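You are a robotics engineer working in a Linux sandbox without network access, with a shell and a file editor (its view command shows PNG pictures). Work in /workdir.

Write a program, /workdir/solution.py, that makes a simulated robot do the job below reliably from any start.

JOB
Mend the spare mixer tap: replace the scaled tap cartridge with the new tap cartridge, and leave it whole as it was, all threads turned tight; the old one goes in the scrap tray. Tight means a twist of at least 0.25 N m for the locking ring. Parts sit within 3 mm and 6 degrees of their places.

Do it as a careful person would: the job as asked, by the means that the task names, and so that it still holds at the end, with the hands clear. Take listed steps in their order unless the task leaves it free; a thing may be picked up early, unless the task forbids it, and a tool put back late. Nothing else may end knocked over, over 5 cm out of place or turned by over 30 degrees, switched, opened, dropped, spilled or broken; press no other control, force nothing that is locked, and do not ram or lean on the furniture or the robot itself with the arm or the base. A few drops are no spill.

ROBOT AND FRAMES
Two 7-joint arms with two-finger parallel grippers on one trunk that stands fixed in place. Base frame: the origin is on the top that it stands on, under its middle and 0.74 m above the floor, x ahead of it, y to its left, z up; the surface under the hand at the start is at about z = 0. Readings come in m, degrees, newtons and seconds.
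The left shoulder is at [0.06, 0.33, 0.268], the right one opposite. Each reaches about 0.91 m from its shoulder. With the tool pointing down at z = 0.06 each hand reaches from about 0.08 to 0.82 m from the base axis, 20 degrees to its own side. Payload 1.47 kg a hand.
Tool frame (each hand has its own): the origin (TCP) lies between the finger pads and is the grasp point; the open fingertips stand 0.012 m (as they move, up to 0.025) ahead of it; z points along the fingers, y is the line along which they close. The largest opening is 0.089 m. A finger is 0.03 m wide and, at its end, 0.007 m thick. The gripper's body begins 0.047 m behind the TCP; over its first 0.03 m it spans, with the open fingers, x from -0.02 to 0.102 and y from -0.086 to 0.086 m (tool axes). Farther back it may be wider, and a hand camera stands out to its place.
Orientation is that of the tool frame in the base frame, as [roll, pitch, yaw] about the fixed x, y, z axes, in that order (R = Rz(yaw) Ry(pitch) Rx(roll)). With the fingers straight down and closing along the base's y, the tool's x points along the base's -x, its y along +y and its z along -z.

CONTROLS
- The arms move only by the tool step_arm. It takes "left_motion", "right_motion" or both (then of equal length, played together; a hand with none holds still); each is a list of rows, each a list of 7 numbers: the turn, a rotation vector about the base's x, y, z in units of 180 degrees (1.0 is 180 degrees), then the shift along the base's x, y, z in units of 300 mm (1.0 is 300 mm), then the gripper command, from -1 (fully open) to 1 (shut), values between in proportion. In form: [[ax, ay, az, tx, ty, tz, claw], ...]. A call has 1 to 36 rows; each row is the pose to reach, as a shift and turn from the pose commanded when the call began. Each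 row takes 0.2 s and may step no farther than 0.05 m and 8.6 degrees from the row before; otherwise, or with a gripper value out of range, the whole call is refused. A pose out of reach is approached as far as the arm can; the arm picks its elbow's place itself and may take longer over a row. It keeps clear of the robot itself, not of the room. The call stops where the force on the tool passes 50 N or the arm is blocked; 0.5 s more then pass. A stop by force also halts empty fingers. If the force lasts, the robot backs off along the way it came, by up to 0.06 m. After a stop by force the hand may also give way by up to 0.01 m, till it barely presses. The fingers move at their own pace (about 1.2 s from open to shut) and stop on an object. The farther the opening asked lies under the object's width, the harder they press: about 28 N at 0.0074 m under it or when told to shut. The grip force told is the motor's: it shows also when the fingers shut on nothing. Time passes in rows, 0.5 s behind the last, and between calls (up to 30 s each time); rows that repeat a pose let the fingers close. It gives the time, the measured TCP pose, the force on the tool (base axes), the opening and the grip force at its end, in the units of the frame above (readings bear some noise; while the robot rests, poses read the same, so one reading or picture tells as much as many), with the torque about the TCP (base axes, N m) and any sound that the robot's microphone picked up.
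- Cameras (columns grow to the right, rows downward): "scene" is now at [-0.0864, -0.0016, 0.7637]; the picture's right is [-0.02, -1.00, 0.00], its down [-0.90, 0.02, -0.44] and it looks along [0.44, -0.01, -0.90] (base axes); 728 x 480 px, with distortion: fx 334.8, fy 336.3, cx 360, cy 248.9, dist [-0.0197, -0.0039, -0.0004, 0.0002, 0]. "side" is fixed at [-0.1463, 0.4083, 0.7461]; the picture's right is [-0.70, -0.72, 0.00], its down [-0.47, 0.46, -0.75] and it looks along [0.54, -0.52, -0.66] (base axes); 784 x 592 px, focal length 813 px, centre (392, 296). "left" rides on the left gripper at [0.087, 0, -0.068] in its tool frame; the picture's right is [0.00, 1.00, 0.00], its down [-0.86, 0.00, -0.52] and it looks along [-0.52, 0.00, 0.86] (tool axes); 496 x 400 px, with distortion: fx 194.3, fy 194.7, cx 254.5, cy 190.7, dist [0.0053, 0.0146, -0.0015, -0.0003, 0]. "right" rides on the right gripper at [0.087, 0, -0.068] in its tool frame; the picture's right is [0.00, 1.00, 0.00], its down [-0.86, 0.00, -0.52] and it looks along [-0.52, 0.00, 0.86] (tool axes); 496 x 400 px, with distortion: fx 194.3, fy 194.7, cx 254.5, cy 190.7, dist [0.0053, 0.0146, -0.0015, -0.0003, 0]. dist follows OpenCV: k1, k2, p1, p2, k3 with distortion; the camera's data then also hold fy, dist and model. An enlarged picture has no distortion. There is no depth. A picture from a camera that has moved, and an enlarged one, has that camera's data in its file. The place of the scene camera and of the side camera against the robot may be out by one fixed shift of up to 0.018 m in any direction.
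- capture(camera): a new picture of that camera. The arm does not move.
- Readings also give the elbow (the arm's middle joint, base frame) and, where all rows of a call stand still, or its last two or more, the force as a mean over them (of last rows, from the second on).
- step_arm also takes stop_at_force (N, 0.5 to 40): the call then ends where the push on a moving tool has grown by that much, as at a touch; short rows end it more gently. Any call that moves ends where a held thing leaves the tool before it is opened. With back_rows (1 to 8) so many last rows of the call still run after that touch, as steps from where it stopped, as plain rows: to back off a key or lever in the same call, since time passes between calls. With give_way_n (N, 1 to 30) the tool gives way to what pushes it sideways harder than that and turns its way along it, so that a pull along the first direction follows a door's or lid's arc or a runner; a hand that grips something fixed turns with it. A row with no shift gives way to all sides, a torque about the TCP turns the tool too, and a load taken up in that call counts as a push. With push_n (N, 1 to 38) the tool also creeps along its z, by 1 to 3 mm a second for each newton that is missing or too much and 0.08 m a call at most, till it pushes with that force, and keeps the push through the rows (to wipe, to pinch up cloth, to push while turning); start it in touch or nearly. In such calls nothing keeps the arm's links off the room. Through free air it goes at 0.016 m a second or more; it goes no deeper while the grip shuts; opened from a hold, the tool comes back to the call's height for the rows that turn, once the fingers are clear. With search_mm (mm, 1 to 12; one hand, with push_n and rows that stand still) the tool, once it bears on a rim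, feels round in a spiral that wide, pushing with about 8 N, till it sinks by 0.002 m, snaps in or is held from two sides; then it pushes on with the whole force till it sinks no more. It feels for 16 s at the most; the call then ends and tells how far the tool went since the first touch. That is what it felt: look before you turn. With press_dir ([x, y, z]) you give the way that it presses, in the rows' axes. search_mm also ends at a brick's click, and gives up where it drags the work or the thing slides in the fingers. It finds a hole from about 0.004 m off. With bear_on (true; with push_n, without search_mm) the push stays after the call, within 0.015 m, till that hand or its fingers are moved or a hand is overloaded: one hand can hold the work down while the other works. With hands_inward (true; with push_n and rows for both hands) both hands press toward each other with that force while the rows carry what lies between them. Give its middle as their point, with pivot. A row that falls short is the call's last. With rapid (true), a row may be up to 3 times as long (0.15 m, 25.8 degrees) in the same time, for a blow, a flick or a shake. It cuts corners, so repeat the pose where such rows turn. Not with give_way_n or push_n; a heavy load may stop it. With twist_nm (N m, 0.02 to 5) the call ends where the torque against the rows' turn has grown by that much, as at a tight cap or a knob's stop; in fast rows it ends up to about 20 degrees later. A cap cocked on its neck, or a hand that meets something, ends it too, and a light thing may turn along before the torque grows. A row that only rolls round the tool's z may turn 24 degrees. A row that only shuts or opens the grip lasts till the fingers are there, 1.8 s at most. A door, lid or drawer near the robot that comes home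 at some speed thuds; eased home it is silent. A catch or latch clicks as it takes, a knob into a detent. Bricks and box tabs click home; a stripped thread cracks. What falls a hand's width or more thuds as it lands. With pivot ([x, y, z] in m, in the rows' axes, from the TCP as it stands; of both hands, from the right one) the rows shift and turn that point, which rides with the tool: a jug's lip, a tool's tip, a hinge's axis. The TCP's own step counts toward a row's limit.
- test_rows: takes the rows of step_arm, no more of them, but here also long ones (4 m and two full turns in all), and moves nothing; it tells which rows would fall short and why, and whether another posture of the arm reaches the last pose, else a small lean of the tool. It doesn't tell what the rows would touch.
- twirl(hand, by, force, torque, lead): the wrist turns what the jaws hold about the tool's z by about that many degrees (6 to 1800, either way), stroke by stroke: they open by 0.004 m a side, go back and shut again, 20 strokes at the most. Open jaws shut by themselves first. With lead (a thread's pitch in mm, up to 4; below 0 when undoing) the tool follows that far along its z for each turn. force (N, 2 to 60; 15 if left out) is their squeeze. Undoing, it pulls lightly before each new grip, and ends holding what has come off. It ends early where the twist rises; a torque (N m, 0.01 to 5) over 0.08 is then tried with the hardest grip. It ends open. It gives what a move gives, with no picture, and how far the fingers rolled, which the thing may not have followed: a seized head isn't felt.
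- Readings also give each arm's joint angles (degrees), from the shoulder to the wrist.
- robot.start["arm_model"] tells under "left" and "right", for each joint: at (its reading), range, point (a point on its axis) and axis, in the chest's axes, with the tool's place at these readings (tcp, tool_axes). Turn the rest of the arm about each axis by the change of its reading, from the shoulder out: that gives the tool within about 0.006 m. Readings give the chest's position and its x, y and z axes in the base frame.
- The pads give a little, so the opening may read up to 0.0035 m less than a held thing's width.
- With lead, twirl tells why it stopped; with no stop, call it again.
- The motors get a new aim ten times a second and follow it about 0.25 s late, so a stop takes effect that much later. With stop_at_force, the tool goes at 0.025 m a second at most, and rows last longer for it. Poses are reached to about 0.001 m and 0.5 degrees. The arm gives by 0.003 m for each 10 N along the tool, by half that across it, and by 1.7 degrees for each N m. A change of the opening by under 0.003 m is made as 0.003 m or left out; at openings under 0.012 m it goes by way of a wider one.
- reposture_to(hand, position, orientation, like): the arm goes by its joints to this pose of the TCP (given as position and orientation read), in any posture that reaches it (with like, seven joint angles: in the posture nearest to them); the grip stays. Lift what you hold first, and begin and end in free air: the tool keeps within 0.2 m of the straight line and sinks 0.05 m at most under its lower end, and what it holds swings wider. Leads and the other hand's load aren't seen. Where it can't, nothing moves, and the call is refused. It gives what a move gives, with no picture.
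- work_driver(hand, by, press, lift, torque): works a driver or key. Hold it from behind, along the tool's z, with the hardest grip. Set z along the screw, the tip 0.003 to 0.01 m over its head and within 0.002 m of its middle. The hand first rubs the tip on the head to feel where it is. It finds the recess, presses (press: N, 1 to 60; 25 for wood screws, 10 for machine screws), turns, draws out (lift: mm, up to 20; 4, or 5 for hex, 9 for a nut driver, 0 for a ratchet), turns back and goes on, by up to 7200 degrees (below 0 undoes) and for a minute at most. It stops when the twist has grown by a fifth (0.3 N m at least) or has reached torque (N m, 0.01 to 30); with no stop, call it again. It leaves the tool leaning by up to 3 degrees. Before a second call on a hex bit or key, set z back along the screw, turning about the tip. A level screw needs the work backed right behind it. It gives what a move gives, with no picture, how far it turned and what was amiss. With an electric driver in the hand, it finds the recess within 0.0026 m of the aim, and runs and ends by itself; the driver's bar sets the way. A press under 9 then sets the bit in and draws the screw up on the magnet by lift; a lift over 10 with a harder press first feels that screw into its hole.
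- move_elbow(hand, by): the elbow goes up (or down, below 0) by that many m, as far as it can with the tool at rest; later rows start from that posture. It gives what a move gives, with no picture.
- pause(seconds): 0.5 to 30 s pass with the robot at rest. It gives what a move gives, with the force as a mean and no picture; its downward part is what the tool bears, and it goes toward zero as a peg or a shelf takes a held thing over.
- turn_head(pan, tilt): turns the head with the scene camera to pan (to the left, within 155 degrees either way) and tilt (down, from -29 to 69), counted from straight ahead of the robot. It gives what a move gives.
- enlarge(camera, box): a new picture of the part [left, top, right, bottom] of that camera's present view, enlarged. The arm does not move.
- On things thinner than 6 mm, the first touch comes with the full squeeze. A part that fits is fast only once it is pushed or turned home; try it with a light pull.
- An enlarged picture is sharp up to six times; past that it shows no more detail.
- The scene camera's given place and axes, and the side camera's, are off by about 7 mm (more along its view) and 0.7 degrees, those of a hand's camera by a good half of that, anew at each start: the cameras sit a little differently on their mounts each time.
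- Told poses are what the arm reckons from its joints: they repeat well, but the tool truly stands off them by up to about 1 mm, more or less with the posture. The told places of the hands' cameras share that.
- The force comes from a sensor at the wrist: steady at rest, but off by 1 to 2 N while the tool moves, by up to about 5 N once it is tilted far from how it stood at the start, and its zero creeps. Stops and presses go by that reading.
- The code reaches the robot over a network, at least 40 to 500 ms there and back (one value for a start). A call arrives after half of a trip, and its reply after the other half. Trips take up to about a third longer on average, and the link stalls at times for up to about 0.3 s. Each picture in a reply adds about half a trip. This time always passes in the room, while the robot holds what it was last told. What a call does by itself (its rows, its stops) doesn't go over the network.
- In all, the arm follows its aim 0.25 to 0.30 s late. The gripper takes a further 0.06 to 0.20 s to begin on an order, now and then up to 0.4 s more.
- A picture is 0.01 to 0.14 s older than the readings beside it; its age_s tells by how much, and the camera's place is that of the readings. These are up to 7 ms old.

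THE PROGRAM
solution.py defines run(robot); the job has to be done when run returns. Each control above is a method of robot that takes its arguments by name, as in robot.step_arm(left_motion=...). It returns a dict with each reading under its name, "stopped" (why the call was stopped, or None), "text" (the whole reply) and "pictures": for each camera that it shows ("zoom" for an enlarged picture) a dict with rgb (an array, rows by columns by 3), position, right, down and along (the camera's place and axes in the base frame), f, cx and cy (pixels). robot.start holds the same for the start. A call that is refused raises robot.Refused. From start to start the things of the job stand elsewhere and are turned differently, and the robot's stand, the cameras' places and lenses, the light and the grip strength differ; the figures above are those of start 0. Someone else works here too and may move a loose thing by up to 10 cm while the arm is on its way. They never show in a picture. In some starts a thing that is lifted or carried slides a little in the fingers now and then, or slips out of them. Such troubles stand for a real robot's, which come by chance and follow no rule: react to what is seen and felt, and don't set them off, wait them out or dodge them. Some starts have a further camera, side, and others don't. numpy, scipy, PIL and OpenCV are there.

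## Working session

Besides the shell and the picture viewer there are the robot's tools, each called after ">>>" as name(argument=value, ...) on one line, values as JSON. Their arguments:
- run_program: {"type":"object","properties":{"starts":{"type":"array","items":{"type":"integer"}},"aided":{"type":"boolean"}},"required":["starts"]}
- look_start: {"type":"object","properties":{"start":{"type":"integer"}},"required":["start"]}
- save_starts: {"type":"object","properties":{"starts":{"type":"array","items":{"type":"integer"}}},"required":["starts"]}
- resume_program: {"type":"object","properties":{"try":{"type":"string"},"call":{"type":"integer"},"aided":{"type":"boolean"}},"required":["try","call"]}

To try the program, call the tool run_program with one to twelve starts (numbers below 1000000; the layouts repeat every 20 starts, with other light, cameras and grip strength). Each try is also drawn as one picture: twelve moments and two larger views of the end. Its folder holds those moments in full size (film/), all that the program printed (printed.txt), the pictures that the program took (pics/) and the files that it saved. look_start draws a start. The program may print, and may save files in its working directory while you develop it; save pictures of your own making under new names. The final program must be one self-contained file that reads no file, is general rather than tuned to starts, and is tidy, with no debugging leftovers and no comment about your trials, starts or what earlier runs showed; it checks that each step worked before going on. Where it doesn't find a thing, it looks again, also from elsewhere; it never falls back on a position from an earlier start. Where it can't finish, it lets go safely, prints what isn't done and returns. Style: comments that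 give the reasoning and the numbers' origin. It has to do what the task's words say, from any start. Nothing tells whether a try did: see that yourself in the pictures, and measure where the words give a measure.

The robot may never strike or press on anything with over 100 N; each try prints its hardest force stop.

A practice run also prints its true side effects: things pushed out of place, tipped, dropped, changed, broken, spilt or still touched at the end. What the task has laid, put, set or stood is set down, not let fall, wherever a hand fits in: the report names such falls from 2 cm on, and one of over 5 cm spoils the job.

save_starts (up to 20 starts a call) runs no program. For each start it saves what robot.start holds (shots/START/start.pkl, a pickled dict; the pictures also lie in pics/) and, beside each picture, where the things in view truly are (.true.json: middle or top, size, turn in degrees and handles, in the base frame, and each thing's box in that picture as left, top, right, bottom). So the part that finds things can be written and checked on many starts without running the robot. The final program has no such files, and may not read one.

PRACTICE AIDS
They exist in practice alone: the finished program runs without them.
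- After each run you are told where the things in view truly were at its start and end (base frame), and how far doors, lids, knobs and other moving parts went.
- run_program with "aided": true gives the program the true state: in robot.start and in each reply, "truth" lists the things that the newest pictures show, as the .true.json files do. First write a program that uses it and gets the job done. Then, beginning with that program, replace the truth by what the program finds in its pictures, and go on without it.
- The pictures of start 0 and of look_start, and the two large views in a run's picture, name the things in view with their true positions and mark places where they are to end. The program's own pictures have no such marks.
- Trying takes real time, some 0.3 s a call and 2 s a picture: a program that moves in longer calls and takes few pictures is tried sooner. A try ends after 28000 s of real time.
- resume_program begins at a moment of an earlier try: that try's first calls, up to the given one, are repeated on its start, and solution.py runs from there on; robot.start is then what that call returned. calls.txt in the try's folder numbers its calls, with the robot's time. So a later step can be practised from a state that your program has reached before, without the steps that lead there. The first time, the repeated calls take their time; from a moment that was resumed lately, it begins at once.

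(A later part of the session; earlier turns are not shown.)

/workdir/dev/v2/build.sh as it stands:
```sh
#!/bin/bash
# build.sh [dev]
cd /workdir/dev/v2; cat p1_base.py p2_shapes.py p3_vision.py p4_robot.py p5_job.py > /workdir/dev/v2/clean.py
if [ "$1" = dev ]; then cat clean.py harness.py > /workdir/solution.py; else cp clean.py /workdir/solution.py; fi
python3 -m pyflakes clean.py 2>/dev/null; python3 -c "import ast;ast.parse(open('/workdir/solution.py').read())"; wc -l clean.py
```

>>> run_program(starts=[100,101,103,105,106,108,111,114,117,119], aided=true)

```text
start 100: the program ran to its end; ended at 1282 s after 586 calls; force stops 0; side effects: none; picture: runs/034_start100/film.png
truly, at the start (base frame, m): spare mixer tap middle [0.246, 0.057, 0.074], turned -90.0 degrees; new tap cartridge middle [0.339, 0.224, 0.042], turned -92.0 degrees; dome cover middle [0.246, 0.087, 0.148], turned -90.0 degrees; tap handle middle [0.246, 0.053, 0.182], turned -90.0 degrees; scrap tray top [0.278, -0.184, 0.004], turned -87.0 degrees; leaflet middle [0.548, 0.03, 0.133], turned -81.0 degrees; parts tray middle [0.286, 0.28, 0.006], turned -92.0 degrees
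truly, at the end (base frame, m): spare mixer tap middle [0.246, 0.057, 0.074], turned -89.0 degrees; new tap cartridge middle [0.383, 0.044, 0.038], turned -121.0 degrees; locking ring middle [0.14, -0.009, 0.009], turned 31.0 degrees; dome cover middle [0.359, 0.44, 0.014], turned -65.0 degrees; tap handle middle [0.467, 0.323, 0.016], turned -30.0 degrees; scaled tap cartridge middle [0.28, -0.183, 0.042], turned -95.0 degrees; scrap tray top [0.278, -0.184, 0.004], turned -87.0 degrees; parts tray middle [0.286, 0.28, 0.006], turned -92.0 degrees; scrap tray middle [0.278, -0.184, 0.006], turned -87.0 degrees
ok new cartridge
ok tap handle
ok dome cover
ok locking ring
ok scaled cartridge

start 101: the program ran to its end; ended at 1337 s after 688 calls; force stops 0; side effects: none; picture: runs/034_start101/film.png
truly, at the start (base frame, m): spare mixer tap middle [0.292, 0.102, 0.074], turned -110.0 degrees; new tap cartridge middle [0.399, 0.294, 0.042], turned -99.0 degrees; dome cover middle [0.303, 0.13, 0.148], turned -110.0 degrees; tap handle middle [0.291, 0.098, 0.182], turned -110.0 degrees; scrap tray top [0.337, -0.158, 0.004], turned -90.0 degrees; scrap tray middle [0.337, -0.158, 0.006], turned -90.0 degrees; leaflet middle [0.596, 0.117, 0.133], turned -90.0 degrees; parts tray middle [0.353, 0.357, 0.006], turned -99.0 degrees
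truly, at the end (base frame, m): spare mixer tap middle [0.291, 0.102, 0.074], turned -109.0 degrees; new tap cartridge middle [0.411, 0.039, 0.038], turned -112.0 degrees; locking ring middle [0.521, 0.439, 0.009], turned 108.0 degrees; dome cover middle [0.381, 0.34, 0.018], turned -84.0 degrees; tap handle middle [0.152, -0.036, 0.016], turned -151.0 degrees; scaled tap cartridge middle [0.338, -0.155, 0.042], turned -103.0 degrees; scrap tray top [0.337, -0.158, 0.004], turned -90.0 degrees; parts tray middle [0.354, 0.357, 0.006], turned -99.0 degrees
ok new cartridge
ok tap handle
ok dome cover
ok locking ring
ok scaled cartridge

start 103: the program ran to its end; ended at 1626 s after 656 calls; force stops 0; side effects: none; picture: runs/034_start103/film.png
truly, at the start (base frame, m): spare mixer tap middle [0.322, 0.151, 0.074], turned -83.0 degrees; new tap cartridge middle [0.315, 0.37, 0.042], turned -85.0 degrees; dome cover middle [0.318, 0.181, 0.148], turned -83.0 degrees; tap handle middle [0.322, 0.147, 0.182], turned -83.0 degrees; scrap tray top [0.234, -0.105, 0.004], turned -78.0 degrees; leaflet middle [0.514, 0.119, 0.133], turned -92.0 degrees; scrap tray middle [0.234, -0.105, 0.006], turned -78.0 degrees; parts tray middle [0.255, 0.42, 0.006], turned -85.0 degrees
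truly, at the end (base frame, m): spare mixer tap middle [0.322, 0.151, 0.074], turned -82.0 degrees; new tap cartridge middle [0.4, 0.391, 0.038], turned -16.0 degrees; locking ring middle [0.389, 0.55, 0.009], turned -178.0 degrees; dome cover middle [0.46, 0.459, 0.014], turned -151.0 degrees; tap handle middle [0.402, 0.149, 0.016], turned -91.0 degrees; scaled tap cartridge middle [0.234, -0.103, 0.042], turned -114.0 degrees; scrap tray top [0.234, -0.105, 0.004], turned -78.0 degrees; parts tray middle [0.255, 0.419, 0.006], turned -85.0 degrees
ok new cartridge
FAIL tap handle the tap handle lay where no hand could grip it
ok dome cover
ok locking ring
ok scaled cartridge

start 105: the program ran to its end; ended at 1635 s after 777 calls; force stops 0; side effects: none; picture: runs/034_start105/film.png
truly, at the start (base frame, m): spare mixer tap middle [0.261, 0.042, 0.074], turned -96.0 degrees; new tap cartridge middle [0.377, 0.239, 0.042], turned -77.0 degrees; dome cover middle [0.264, 0.072, 0.148], turned -96.0 degrees; tap handle middle [0.261, 0.039, 0.182], turned -96.0 degrees; scrap tray top [0.309, -0.178, 0.004], turned -94.0 degrees; leaflet middle [0.568, 0.146, 0.133], turned -87.0 degrees; parts tray middle [0.311, 0.281, 0.006], turned -77.0 degrees; scrap tray middle [0.309, -0.178, 0.006], turned -94.0 degrees
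truly, at the end (base frame, m): spare mixer tap middle [0.261, 0.042, 0.074], turned -95.0 degrees; new tap cartridge middle [0.401, 0.04, 0.038], turned 108.0 degrees; locking ring middle [0.39, 0.128, 0.009], turned -136.0 degrees; dome cover middle [0.361, 0.27, 0.018], turned -36.0 degrees; tap handle middle [0.122, -0.089, 0.016], turned -120.0 degrees; scaled tap cartridge middle [0.309, -0.175, 0.042], turned 17.0 degrees; scrap tray top [0.309, -0.178, 0.004], turned -94.0 degrees; parts tray middle [0.311, 0.281, 0.006], turned -77.0 degrees
ok new cartridge
FAIL tap handle the tap handle could not be stood up
ok dome cover
ok locking ring
ok scaled cartridge

start 106: the program ran to its end; ended at 1125 s after 583 calls; force stops 0; side effects: none; picture: runs/034_start106/film.png
truly, at the start (base frame, m): spare mixer tap middle [0.406, 0.089, 0.074], turned -92.0 degrees; new tap cartridge middle [0.39, 0.259, 0.042], turned -92.0 degrees; dome cover middle [0.407, 0.12, 0.148], turned -92.0 degrees; tap handle middle [0.406, 0.086, 0.182], turned -92.0 degrees; scrap tray top [0.33, -0.172, 0.004], turned -111.0 degrees; leaflet middle [0.597, 0.145, 0.133], turned -89.0 degrees; parts tray middle [0.337, 0.316, 0.006], turned -92.0 degrees; scrap tray middle [0.33, -0.172, 0.006], turned -111.0 degrees
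truly, at the end (base frame, m): spare mixer tap middle [0.406, 0.089, 0.074], turned -90.0 degrees; new tap cartridge middle [0.381, 0.27, 0.042], turned 111.0 degrees; locking ring middle [0.391, 0.489, 0.009], turned 86.0 degrees; dome cover middle [0.491, 0.439, 0.014], turned 29.0 degrees; tap handle middle [0.277, 0.061, 0.016], turned -60.0 degrees; scaled tap cartridge middle [0.333, -0.171, 0.042], turned 180.0 degrees; scrap tray top [0.33, -0.172, 0.004], turned -111.0 degrees; parts tray middle [0.339, 0.316, 0.006], turned -92.0 degrees
ok new cartridge
ok tap handle
ok dome cover
ok locking ring
ok scaled cartridge

start 108: the program ran to its end; ended at 2771 s after 899 calls; force stops 0; side effects: none; picture: runs/034_start108/film.png
truly, at the start (base frame, m): spare mixer tap middle [0.263, 0.054, 0.074], turned -77.0 degrees; new tap cartridge middle [0.388, 0.231, 0.042], turned -88.0 degrees; dome cover middle [0.256, 0.083, 0.148], turned -77.0 degrees; tap handle middle [0.264, 0.051, 0.182], turned -77.0 degrees; scrap tray top [0.358, -0.222, 0.004], turned -95.0 degrees; parts tray middle [0.331, 0.284, 0.006], turned -88.0 degrees; leaflet middle [0.613, 0.121, 0.133], turned -94.0 degrees
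truly, at the end (base frame, m): spare mixer tap middle [0.263, 0.054, 0.074], turned -77.0 degrees; new tap cartridge middle [0.395, 0.033, 0.038], turned 173.0 degrees; dome cover middle [0.256, 0.083, 0.148], turned -77.0 degrees; tap handle middle [0.515, -0.036, 0.042], turned -38.0 degrees; scaled tap cartridge middle [0.256, 0.083, 0.15], turned -77.0 degrees; scrap tray top [0.358, -0.222, 0.004], turned -95.0 degrees; parts tray middle [0.331, 0.284, 0.006], turned -88.0 degrees; scrap tray middle [0.358, -0.222, 0.006], turned -95.0 degrees
ok new cartridge
FAIL tap handle the tap handle lay where no hand could grip it
FAIL dome cover the hand cannot get at the dome cover on the tap

start 111: the program ran to its end; ended at 3297 s after 1551 calls; force stops 0; side effects: tap worn was dropped, not set down; tap cartridge was dropped, not set down; tap handle was dropped, not set down; picture: runs/034_start111/film.png
truly, at the start (base frame, m): spare mixer tap middle [0.168, 0.056, 0.074], turned -107.0 degrees; new tap cartridge middle [0.333, 0.225, 0.042], turned -93.0 degrees; dome cover middle [0.177, 0.085, 0.148], turned -107.0 degrees; tap handle middle [0.167, 0.053, 0.182], turned -107.0 degrees; scrap tray top [0.28, -0.212, 0.004], turned -99.0 degrees; leaflet middle [0.549, -0.033, 0.133], turned -82.0 degrees; parts tray middle [0.281, 0.283, 0.006], turned -93.0 degrees
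truly, at the end (base frame, m): spare mixer tap middle [0.167, 0.055, 0.074], turned -106.0 degrees; new tap cartridge middle [0.315, 0.025, 0.038], turned -168.0 degrees; locking ring middle [0.371, -0.03, 0.009], turned -71.0 degrees; dome cover middle [0.439, 0.28, 0.014], turned -59.0 degrees; tap handle middle [0.348, 0.099, 0.016], turned -180.0 degrees; scaled tap cartridge middle [0.197, 0.085, 0.168], turned -96.0 degrees; scrap tray top [0.28, -0.212, 0.004], turned -99.0 degrees; parts tray middle [0.281, 0.283, 0.006], turned -93.0 degrees; scrap tray middle [0.28, -0.212, 0.006], turned -99.0 degrees
ok new cartridge
ok tap handle
ok dome cover
ok locking ring
FAIL scaled cartridge the scaled cartridge is not where it was

start 114: the program ran to its end; ended at 1451 s after 726 calls; force stops 0; side effects: none; picture: runs/034_start114/film.png
truly, at the start (base frame, m): spare mixer tap middle [0.335, -0.008, 0.074], turned -41.0 degrees; new tap cartridge middle [0.378, 0.184, 0.042], turned -97.0 degrees; dome cover middle [0.312, 0.012, 0.148], turned -41.0 degrees; tap handle middle [0.337, -0.01, 0.182], turned -41.0 degrees; scrap tray top [0.295, -0.245, 0.004], turned -91.0 degrees; leaflet middle [0.566, -0.036, 0.133], turned -92.0 degrees; scrap tray middle [0.295, -0.245, 0.006], turned -91.0 degrees
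truly, at the end (base frame, m): spare mixer tap middle [0.335, -0.008, 0.074], turned -42.0 degrees; new tap cartridge middle [0.171, 0.019, 0.038], turned -147.0 degrees; locking ring middle [0.39, 0.39, 0.009], turned -22.0 degrees; dome cover middle [0.491, 0.279, 0.014], turned -54.0 degrees; tap handle middle [0.34, 0.233, 0.02], turned 90.0 degrees; scaled tap cartridge middle [0.296, -0.243, 0.042], turned -55.0 degrees; scrap tray top [0.295, -0.245, 0.004], turned -91.0 degrees; parts tray middle [0.33, 0.245, 0.006], turned -97.0 degrees; scrap tray middle [0.295, -0.245, 0.006], turned -91.0 degrees
ok new cartridge
ok tap handle
ok dome cover
ok locking ring
ok scaled cartridge

start 117: the program ran to its end; ended at 2348 s after 859 calls; force stops 0; side effects: tap handle was dropped, not set down; tap worn was dropped, not set down; tap nut was dropped, not set down; picture: runs/034_start117/film.png
truly, at the start (base frame, m): spare mixer tap middle [0.272, -0.056, 0.074], turned -100.0 degrees; new tap cartridge middle [0.351, 0.161, 0.042], turned -98.0 degrees; dome cover middle [0.277, -0.026, 0.148], turned -100.0 degrees; tap handle middle [0.271, -0.059, 0.182], turned -100.0 degrees; scrap tray top [0.303, -0.32, 0.004], turned -63.0 degrees; parts tray middle [0.304, 0.223, 0.006], turned -98.0 degrees; leaflet middle [0.562, -0.142, 0.133], turned -92.0 degrees; scrap tray middle [0.303, -0.32, 0.006], turned -63.0 degrees
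truly, at the end (base frame, m): spare mixer tap middle [0.271, -0.056, 0.074], turned -100.0 degrees; new tap cartridge middle [0.416, 0.01, 0.038], turned -132.0 degrees; locking ring middle [0.457, 0.019, 0.024], turned -36.0 degrees; dome cover middle [0.151, 0.04, 0.014], turned 26.0 degrees; tap handle middle [0.453, -0.204, 0.021], turned -98.0 degrees; scaled tap cartridge middle [0.258, -0.297, 0.042], turned 90.0 degrees; scrap tray top [0.303, -0.32, 0.004], turned -63.0 degrees; scrap tray middle [0.303, -0.32, 0.006], turned -63.0 degrees; parts tray middle [0.304, 0.223, 0.006], turned -98.0 degrees
ok new cartridge
FAIL tap handle the tap handle is not where it was
ok dome cover
FAIL locking ring the locking ring lay where no hand could grip it
ok scaled cartridge

start 119: the program ran to its end; ended at 1414 s after 669 calls; force stops 0; side effects: tap nut was dropped, not set down; tap worn was dropped, not set down; tap handle was dropped, not set down; tap cartridge was dropped, not set down; picture: runs/034_start119/film.png
truly, at the start (base frame, m): spare mixer tap middle [0.267, 0.038, 0.074], turned -87.0 degrees; new tap cartridge middle [0.415, 0.24, 0.042], turned -80.0 degrees; dome cover middle [0.265, 0.068, 0.148], turned -87.0 degrees; tap handle middle [0.267, 0.035, 0.182], turned -87.0 degrees; scrap tray top [0.35, -0.196, 0.004], turned -84.0 degrees; leaflet middle [0.602, 0.029, 0.133], turned -84.0 degrees; scrap tray middle [0.35, -0.196, 0.006], turned -84.0 degrees; parts tray middle [0.352, 0.285, 0.006], turned -80.0 degrees
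truly, at the end (base frame, m): spare mixer tap middle [0.266, 0.038, 0.074], turned -86.0 degrees; new tap cartridge middle [0.452, 0.009, 0.038], turned -99.0 degrees; locking ring middle [0.51, 0.33, 0.009], turned -141.0 degrees; dome cover middle [0.37, 0.25, 0.018], turned -131.0 degrees; tap handle middle [0.427, 0.101, 0.016], turned -59.0 degrees; scaled tap cartridge middle [0.35, -0.194, 0.042], turned -104.0 degrees; scrap tray top [0.35, -0.196, 0.004], turned -84.0 degrees; parts tray middle [0.352, 0.285, 0.006], turned -80.0 degrees; scrap tray middle [0.35, -0.196, 0.006], turned -84.0 degrees
ok new cartridge
ok tap handle
ok dome cover
ok locking ring
ok scaled cartridge
```

```bash
cd /workdir/dev/v3; python3 brief.py 034 | cut -c1-700
```

```text
034_start100 
  D new ; 63:F(340,221,4/0)=T(338,223,42/0) ; ok ; 
  D tap ; 143:F(434,89,61/128)=T(376,-29,17/90) ; 147:tap handle is not where it was ; 154:F(342,-41,22/90)=T(376,-29,17/90) ; hand_ ; 193:F(381,138,0/0)=T(362,111,16/0) ; ok ; 
  D dome ; 266:F(247,86,147/17)=T(248,84,160/17) ; ok ; 
  D locking ; 383:F(56,-67,0/0)=T(53,-64,9/0) ; ok ; 
  D scaled ; 494:F(446,-22,18/90)=T(452,-57,17/90) ; 514:F(445,-36,17/90)=T(450,-71,17/90) ; hand_ ; 557:F(402,148,0/0)=T(401,150,38/0) ; ok
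034_start101 
  D new ; 63:F(433,287,36/114)=T(467,274,19/114) ; hand_ ; 101:F(439,102,0/0)=T(439,101,38/0) ; ok ; 
  D tap ; 178:F(446,20,22/90)=T(471,-10,17/90) ; 218:F(149,20,0/0)=T(166,-10,16/0) ; 242:F(380,309,4/0)=T(381,343,20/0) ; ok ; 
  D dome ; 323:F(299,128,158/40)=T(296,119,168/39) ; 370:F(360,320,4/0)=T(360,320,18/0) ; 382:dome cover is not where it was ; 389:F(409,372,4/0)=T(410,372,18/0) ; ok ; 
  D locking ; 491:F(300,130,150/22)=T(301,127,159/24) ; ok ; 
  D scaled ; 592:F(486,31,18/90)=T(454,48,17/90) ; hand_ ; 619:F(406,110,17/90)=T(440,128,17/90) ; 661:F(439,131,0/0)=T(439,131,38/0) ; ok
034_start103 
  D new ; 65:F(309,370,21/90)=T(321,334,23/87) ; hand_ ; 102:F(429,-170,0/0)=T(430,-170,38/0) ; 122:F(411,392,0/0)=T(411,392,38/0) ; ok ; 
  D tap ; 205:F(403,183,31/180)=T(402,149,16/180) ; nudge ; 214:tap handle lay where no hand could gri ; 230:F(403,182,31/180)=T(402,149,16/180) ; FAIL ; 
  D dome ; 391:F(fit)=T(318,180,149/0) ; ok ; 
  D locking ; 490:F(319,182,150/29)=T(315,178,159/23) ; ok ; 
  D scaled ; 584:F(191,94,17/90)=T(222,116,17/90) ; hand_ ; 628:F(210,71,0/0)=T(210,71,38/0) ; ok
034_start105 
  D new ; 63:F(362,249,22/90)=T(330,268,21/90) ; hand_ ; 107:F(399,40,0/0)=T(400,40,38/0) ; ok ; 
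  D tap ; 182:F(150,12,0/0)=T(144,45,16/0) ; 204:F(139,-59,0/0)=T(123,-88,16/0) ; 231:F(140,-60,0/0)=T(123,-89,16/0) ; 256:F(140,-59,0/0)=T(123,-89,16/0) ; 281:F(139,-60,0/0)=T(122,-89,16/0) ; 308:tap handle could not be stood up ; FAIL ; 
  D dome ; 365:F(264,72,145/17)=T(264,76,159/17) ; ok ; 
  D locking ; 471:F(264,73,149/25)=T(260,74,159/24) ; ok ; 
  D scaled ; 706:F(58,26,54/132)=T(59,49,38/0) ; nudge ; 715:scaled cartridge lay where no hand cou ; 723:F(43,52,0/0)=T(43,52,38/0) ; 749:F(510,-120,0/0)=T(510,-120,38/0) ; ok
034_start106 
  D new ; 64:F(369,257,22/90)=T(331,256,21/90) ; 68:new cartridge is not where it was ; 75:F(421,348,21/90)=T(421,310,21/90) ; hand_ ; 103:F(233,92,18/90)=T(270,91,17/90) ; 142:F(281,61,0/0)=T(280,59,38/0) ; ok ; 
  D tap ; 220:F(313,66,31/180)=T(283,51,16/180) ; 259:F(270,89,0/0)=T(270,122,16/0) ; ok ; 
  D dome ; 332:F(408,120,146/17)=T(403,120,159/17) ; ok ; 
  D locking ; 446:F(fit)=T(407,120,152/0) ; ok ; ok
034_start108 
  D new ; 63:F(399,165,18/90)=T(390,129,17/90) ; 80:F(384,176,18/90)=T(375,140,17/90) ; 107:F(129,-60,0/0)=T(129,-59,38/0) ; ok ; 
  D tap ; 217:F(292,74,79/93)=T(515,-36,42/37) ; 221:tap handle is not where it was ; 271:F(297,87,106/96)=T(515,-36,42/37) ; 335:F(300,80,107/97)=T(515,-36,42/37) ; 441:F(630,317,24/84)=T(515,-36,42/37) ; nudge ; 485:F(633,315,68/102)=T(515,-36,42/37) ; 527:F(622,312,55/101)=T(515,-36,42/37) ; 529:tap handle lay where no hand could gri ; 566:F(626,315,71/101)=T(515,-36,42/37) ; FAIL ; 589:hand cannot get at dome cover on tap ; 611:F(fit)=T(256,83,148/0) ; FAIL
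034_start111 
  D new ; 62:F(315,153,18/90)=T(312,115,17/90) ; 93:F(309,39,0/0)=T(309,39,38/0) ; ok ; 
  D tap ; 176:F(351,84,0/0)=T(335,115,16/0) ; 200:F(391,-11,0/0)=T(374,-40,16/0) ; ok ; 
  D dome ; 276:F(178,85,140/6)=T(177,84,154/6) ; ok ; 
  D locking ; 388:F(177,85,150/27)=T(177,89,159/26) ; 438:F(351,430,0/0)=T(351,430,9/0) ; ok ; 
  D scaled ; 673:F(152,65,107/159)=T(197,85,168/68) ; nudge ; 675:scaled cartridge lay where no hand cou ; 823:F(237,170,21/99)=T(197,85,168/68) ; 978:F(380,-135,74/180)=T(197,85,168/68) ; 1122:F(314,77,58/153)=T(197,85,168/68) ; 1261:F(384,112,83/165)=T(197,85,168/68) ; 1544:F(388,115,84/164)=T(197,85,168/68) ; FAIL
034_start114 
  D new ; 64:F(384,166,22/78)=T(413,141,29/77) ; hand_ ; 105:F(141,-29,0/0)=T(141,-30,38/0) ; ok ; 
  D tap ; 189:F(414,83,27/93)=T(420,43,17/90) ; 212:right hand met something on its way ; 262:F(339,202,4/0)=T(322,230,20/0) ; ok ; 
  D dome ; 384:F(387,51,23/71)=T(312,25,168/39) ; nudge ; 394:dome cover lay where no hand could gri ; 455:F(312,16,159/40)=T(312,25,168/39) ; ok ; 
  D locking ; 551:F(fit)=T(312,12,152/0) ; ok ; 
  D scaled ; 631:F(314,15,141/18)=T(307,5,176/18) ; 692:F(490,369,0/0)=T(490,369,38/0) ; ok
034_start117 
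  D new ; 63:F(350,167,4/0)=T(350,166,42/0) ; ok ; 
  D tap ; 174:F(428,-209,28/62)=T(453,-204,21/134) ; 186:tap handle is not where it was ; 297:F(105,570,11/90)=T(453,-204,21/134) ; 322:F(267,583,11/86)=T(453,-204,21/134) ; 330:fingers missed tap handle ; 355:F(349,584,33/97)=T(453,-204,21/134) ; 413:F(385,574,52/95)=T(453,-204,21/134) ; 447:F(473,570,65/95)=T(453,-204,21/134) ; 460:F(580,558,88/100)=T(453,-204,21/134) ; FAIL ; 
  D dome ; 530:F(273,-25,157/39)=T(264,-28,169/39) ; ok ; 
  D locking ; 668:F(462,26,24/90)=T(457,19,24/90) ; nudge ; 670:locking ring lay where no hand could g ; 693:F(462,27,24/90)=T(457,19,24/90) ; FAIL ; 
  D scaled ; 788:F(169,120,18/90)=T(138,141,17/90) ; hand_ ; 830:F(420,-70,0/0)=T(420,-70,38/0) ; ok
034_start119 
  D new ; 61:F(408,276,22/90)=T(399,312,21/90) ; 79:F(398,258,22/90)=T(393,295,21/90) ; 105:F(350,249,4/0)=T(350,250,42/0) ; ok ; 
  D tap ; 195:F(374,72,19/90)=T(345,59,39/89) ; hand_ ; 221:F(346,254,26/90)=T(340,218,24/88) ; 261:F(440,131,0/0)=T(407,131,16/0) ; 265:tap handle is not where it was ; 272:F(468,67,0/0)=T(436,66,16/0) ; ok ; 
  D dome ; 345:F(264,68,146/17)=T(263,71,159/16) ; ok ; 
  D locking ; 445:F(fit)=T(265,68,152/0) ; ok ; 
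  D scaled ; 578:F(278,67,154/71)=T(243,70,167/71) ; 634:F(342,440,0/0)=T(342,440,38/0) ; ok
```

```bash
cd /workdir/dev/v3; ls -la; wc -l p*.py; cat build.sh
```

```text
total 296
drwxr-xr-x 2 agent agent  4096 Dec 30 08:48 .
drwxr-xr-x 7 agent agent  4096 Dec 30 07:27 ..
-rw-r--r-- 1 agent agent  1338 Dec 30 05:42 brief.py
-rwxr-xr-x 1 agent agent   378 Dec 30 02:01 build.sh
-rw-r--r-- 1 agent agent 99279 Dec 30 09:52 clean.py
-rw-r--r-- 1 agent agent  1471 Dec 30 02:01 drops.py
-rw-r--r-- 1 agent agent   796 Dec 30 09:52 e1.py
-rw-r--r-- 1 agent agent   256 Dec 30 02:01 ed.py
-rw-r--r-- 1 agent agent  5638 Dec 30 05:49 harness.py
-rw-r--r-- 1 agent agent  3293 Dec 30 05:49 mock.py
-rw-r--r-- 1 agent agent  1166 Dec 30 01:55 o.py
-rw-r--r-- 1 agent agent  4266 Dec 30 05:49 p1_base.py
-rw-r--r-- 1 agent agent 19409 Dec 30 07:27 p2_shapes.py
-rw-r--r-- 1 agent agent  8602 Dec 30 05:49 p3_vision.py
-rw-r--r-- 1 agent agent 10085 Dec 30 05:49 p4_robot.py
-rw-r--r-- 1 agent agent 12864 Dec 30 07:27 p5_scene.py
-rw-r--r-- 1 agent agent 17031 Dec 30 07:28 p6_scout.py
-rw-r--r-- 1 agent agent 27022 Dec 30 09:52 p7_job.py
-rwxr-xr-x 1 agent agent   285 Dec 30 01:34 rep.sh
-rw-r--r-- 1 agent agent  3809 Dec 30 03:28 replay.py
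-rw-r--r-- 1 agent agent   948 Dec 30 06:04 t.py
-rw-r--r-- 1 agent agent  1888 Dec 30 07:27 tb.py
-rw-r--r-- 1 agent agent  1390 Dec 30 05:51 tc.py
-rw-r--r-- 1 agent agent  2182 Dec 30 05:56 th.py
-rw-r--r-- 1 agent agent   738 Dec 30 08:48 tt.py
-rw-r--r-- 1 agent agent  1447 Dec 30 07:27 tv.py
-rw-r--r-- 1 agent agent   857 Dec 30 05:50 tw.py
  141 p1_base.py
  373 p2_shapes.py
  156 p3_vision.py
  213 p4_robot.py
  264 p5_scene.py
  296 p6_scout.py
  557 p7_job.py
 2000 total
#!/bin/bash
# build.sh [dev [extra.py]]
cd /workdir/dev/v3; cat p[1-7]_*.py > clean.py
if [ "$1" = dev ]; then cat clean.py harness.py $2 > /workdir/solution.py; else cp clean.py /workdir/solution.py; fi
python3 -m pyflakes clean.py 2>/dev/null; python3 -c "import ast;ast.parse(open('/workdir/solution.py').read())"; wc -l clean.py; awk 'length>120{print "long",FNR}' clean.py
```

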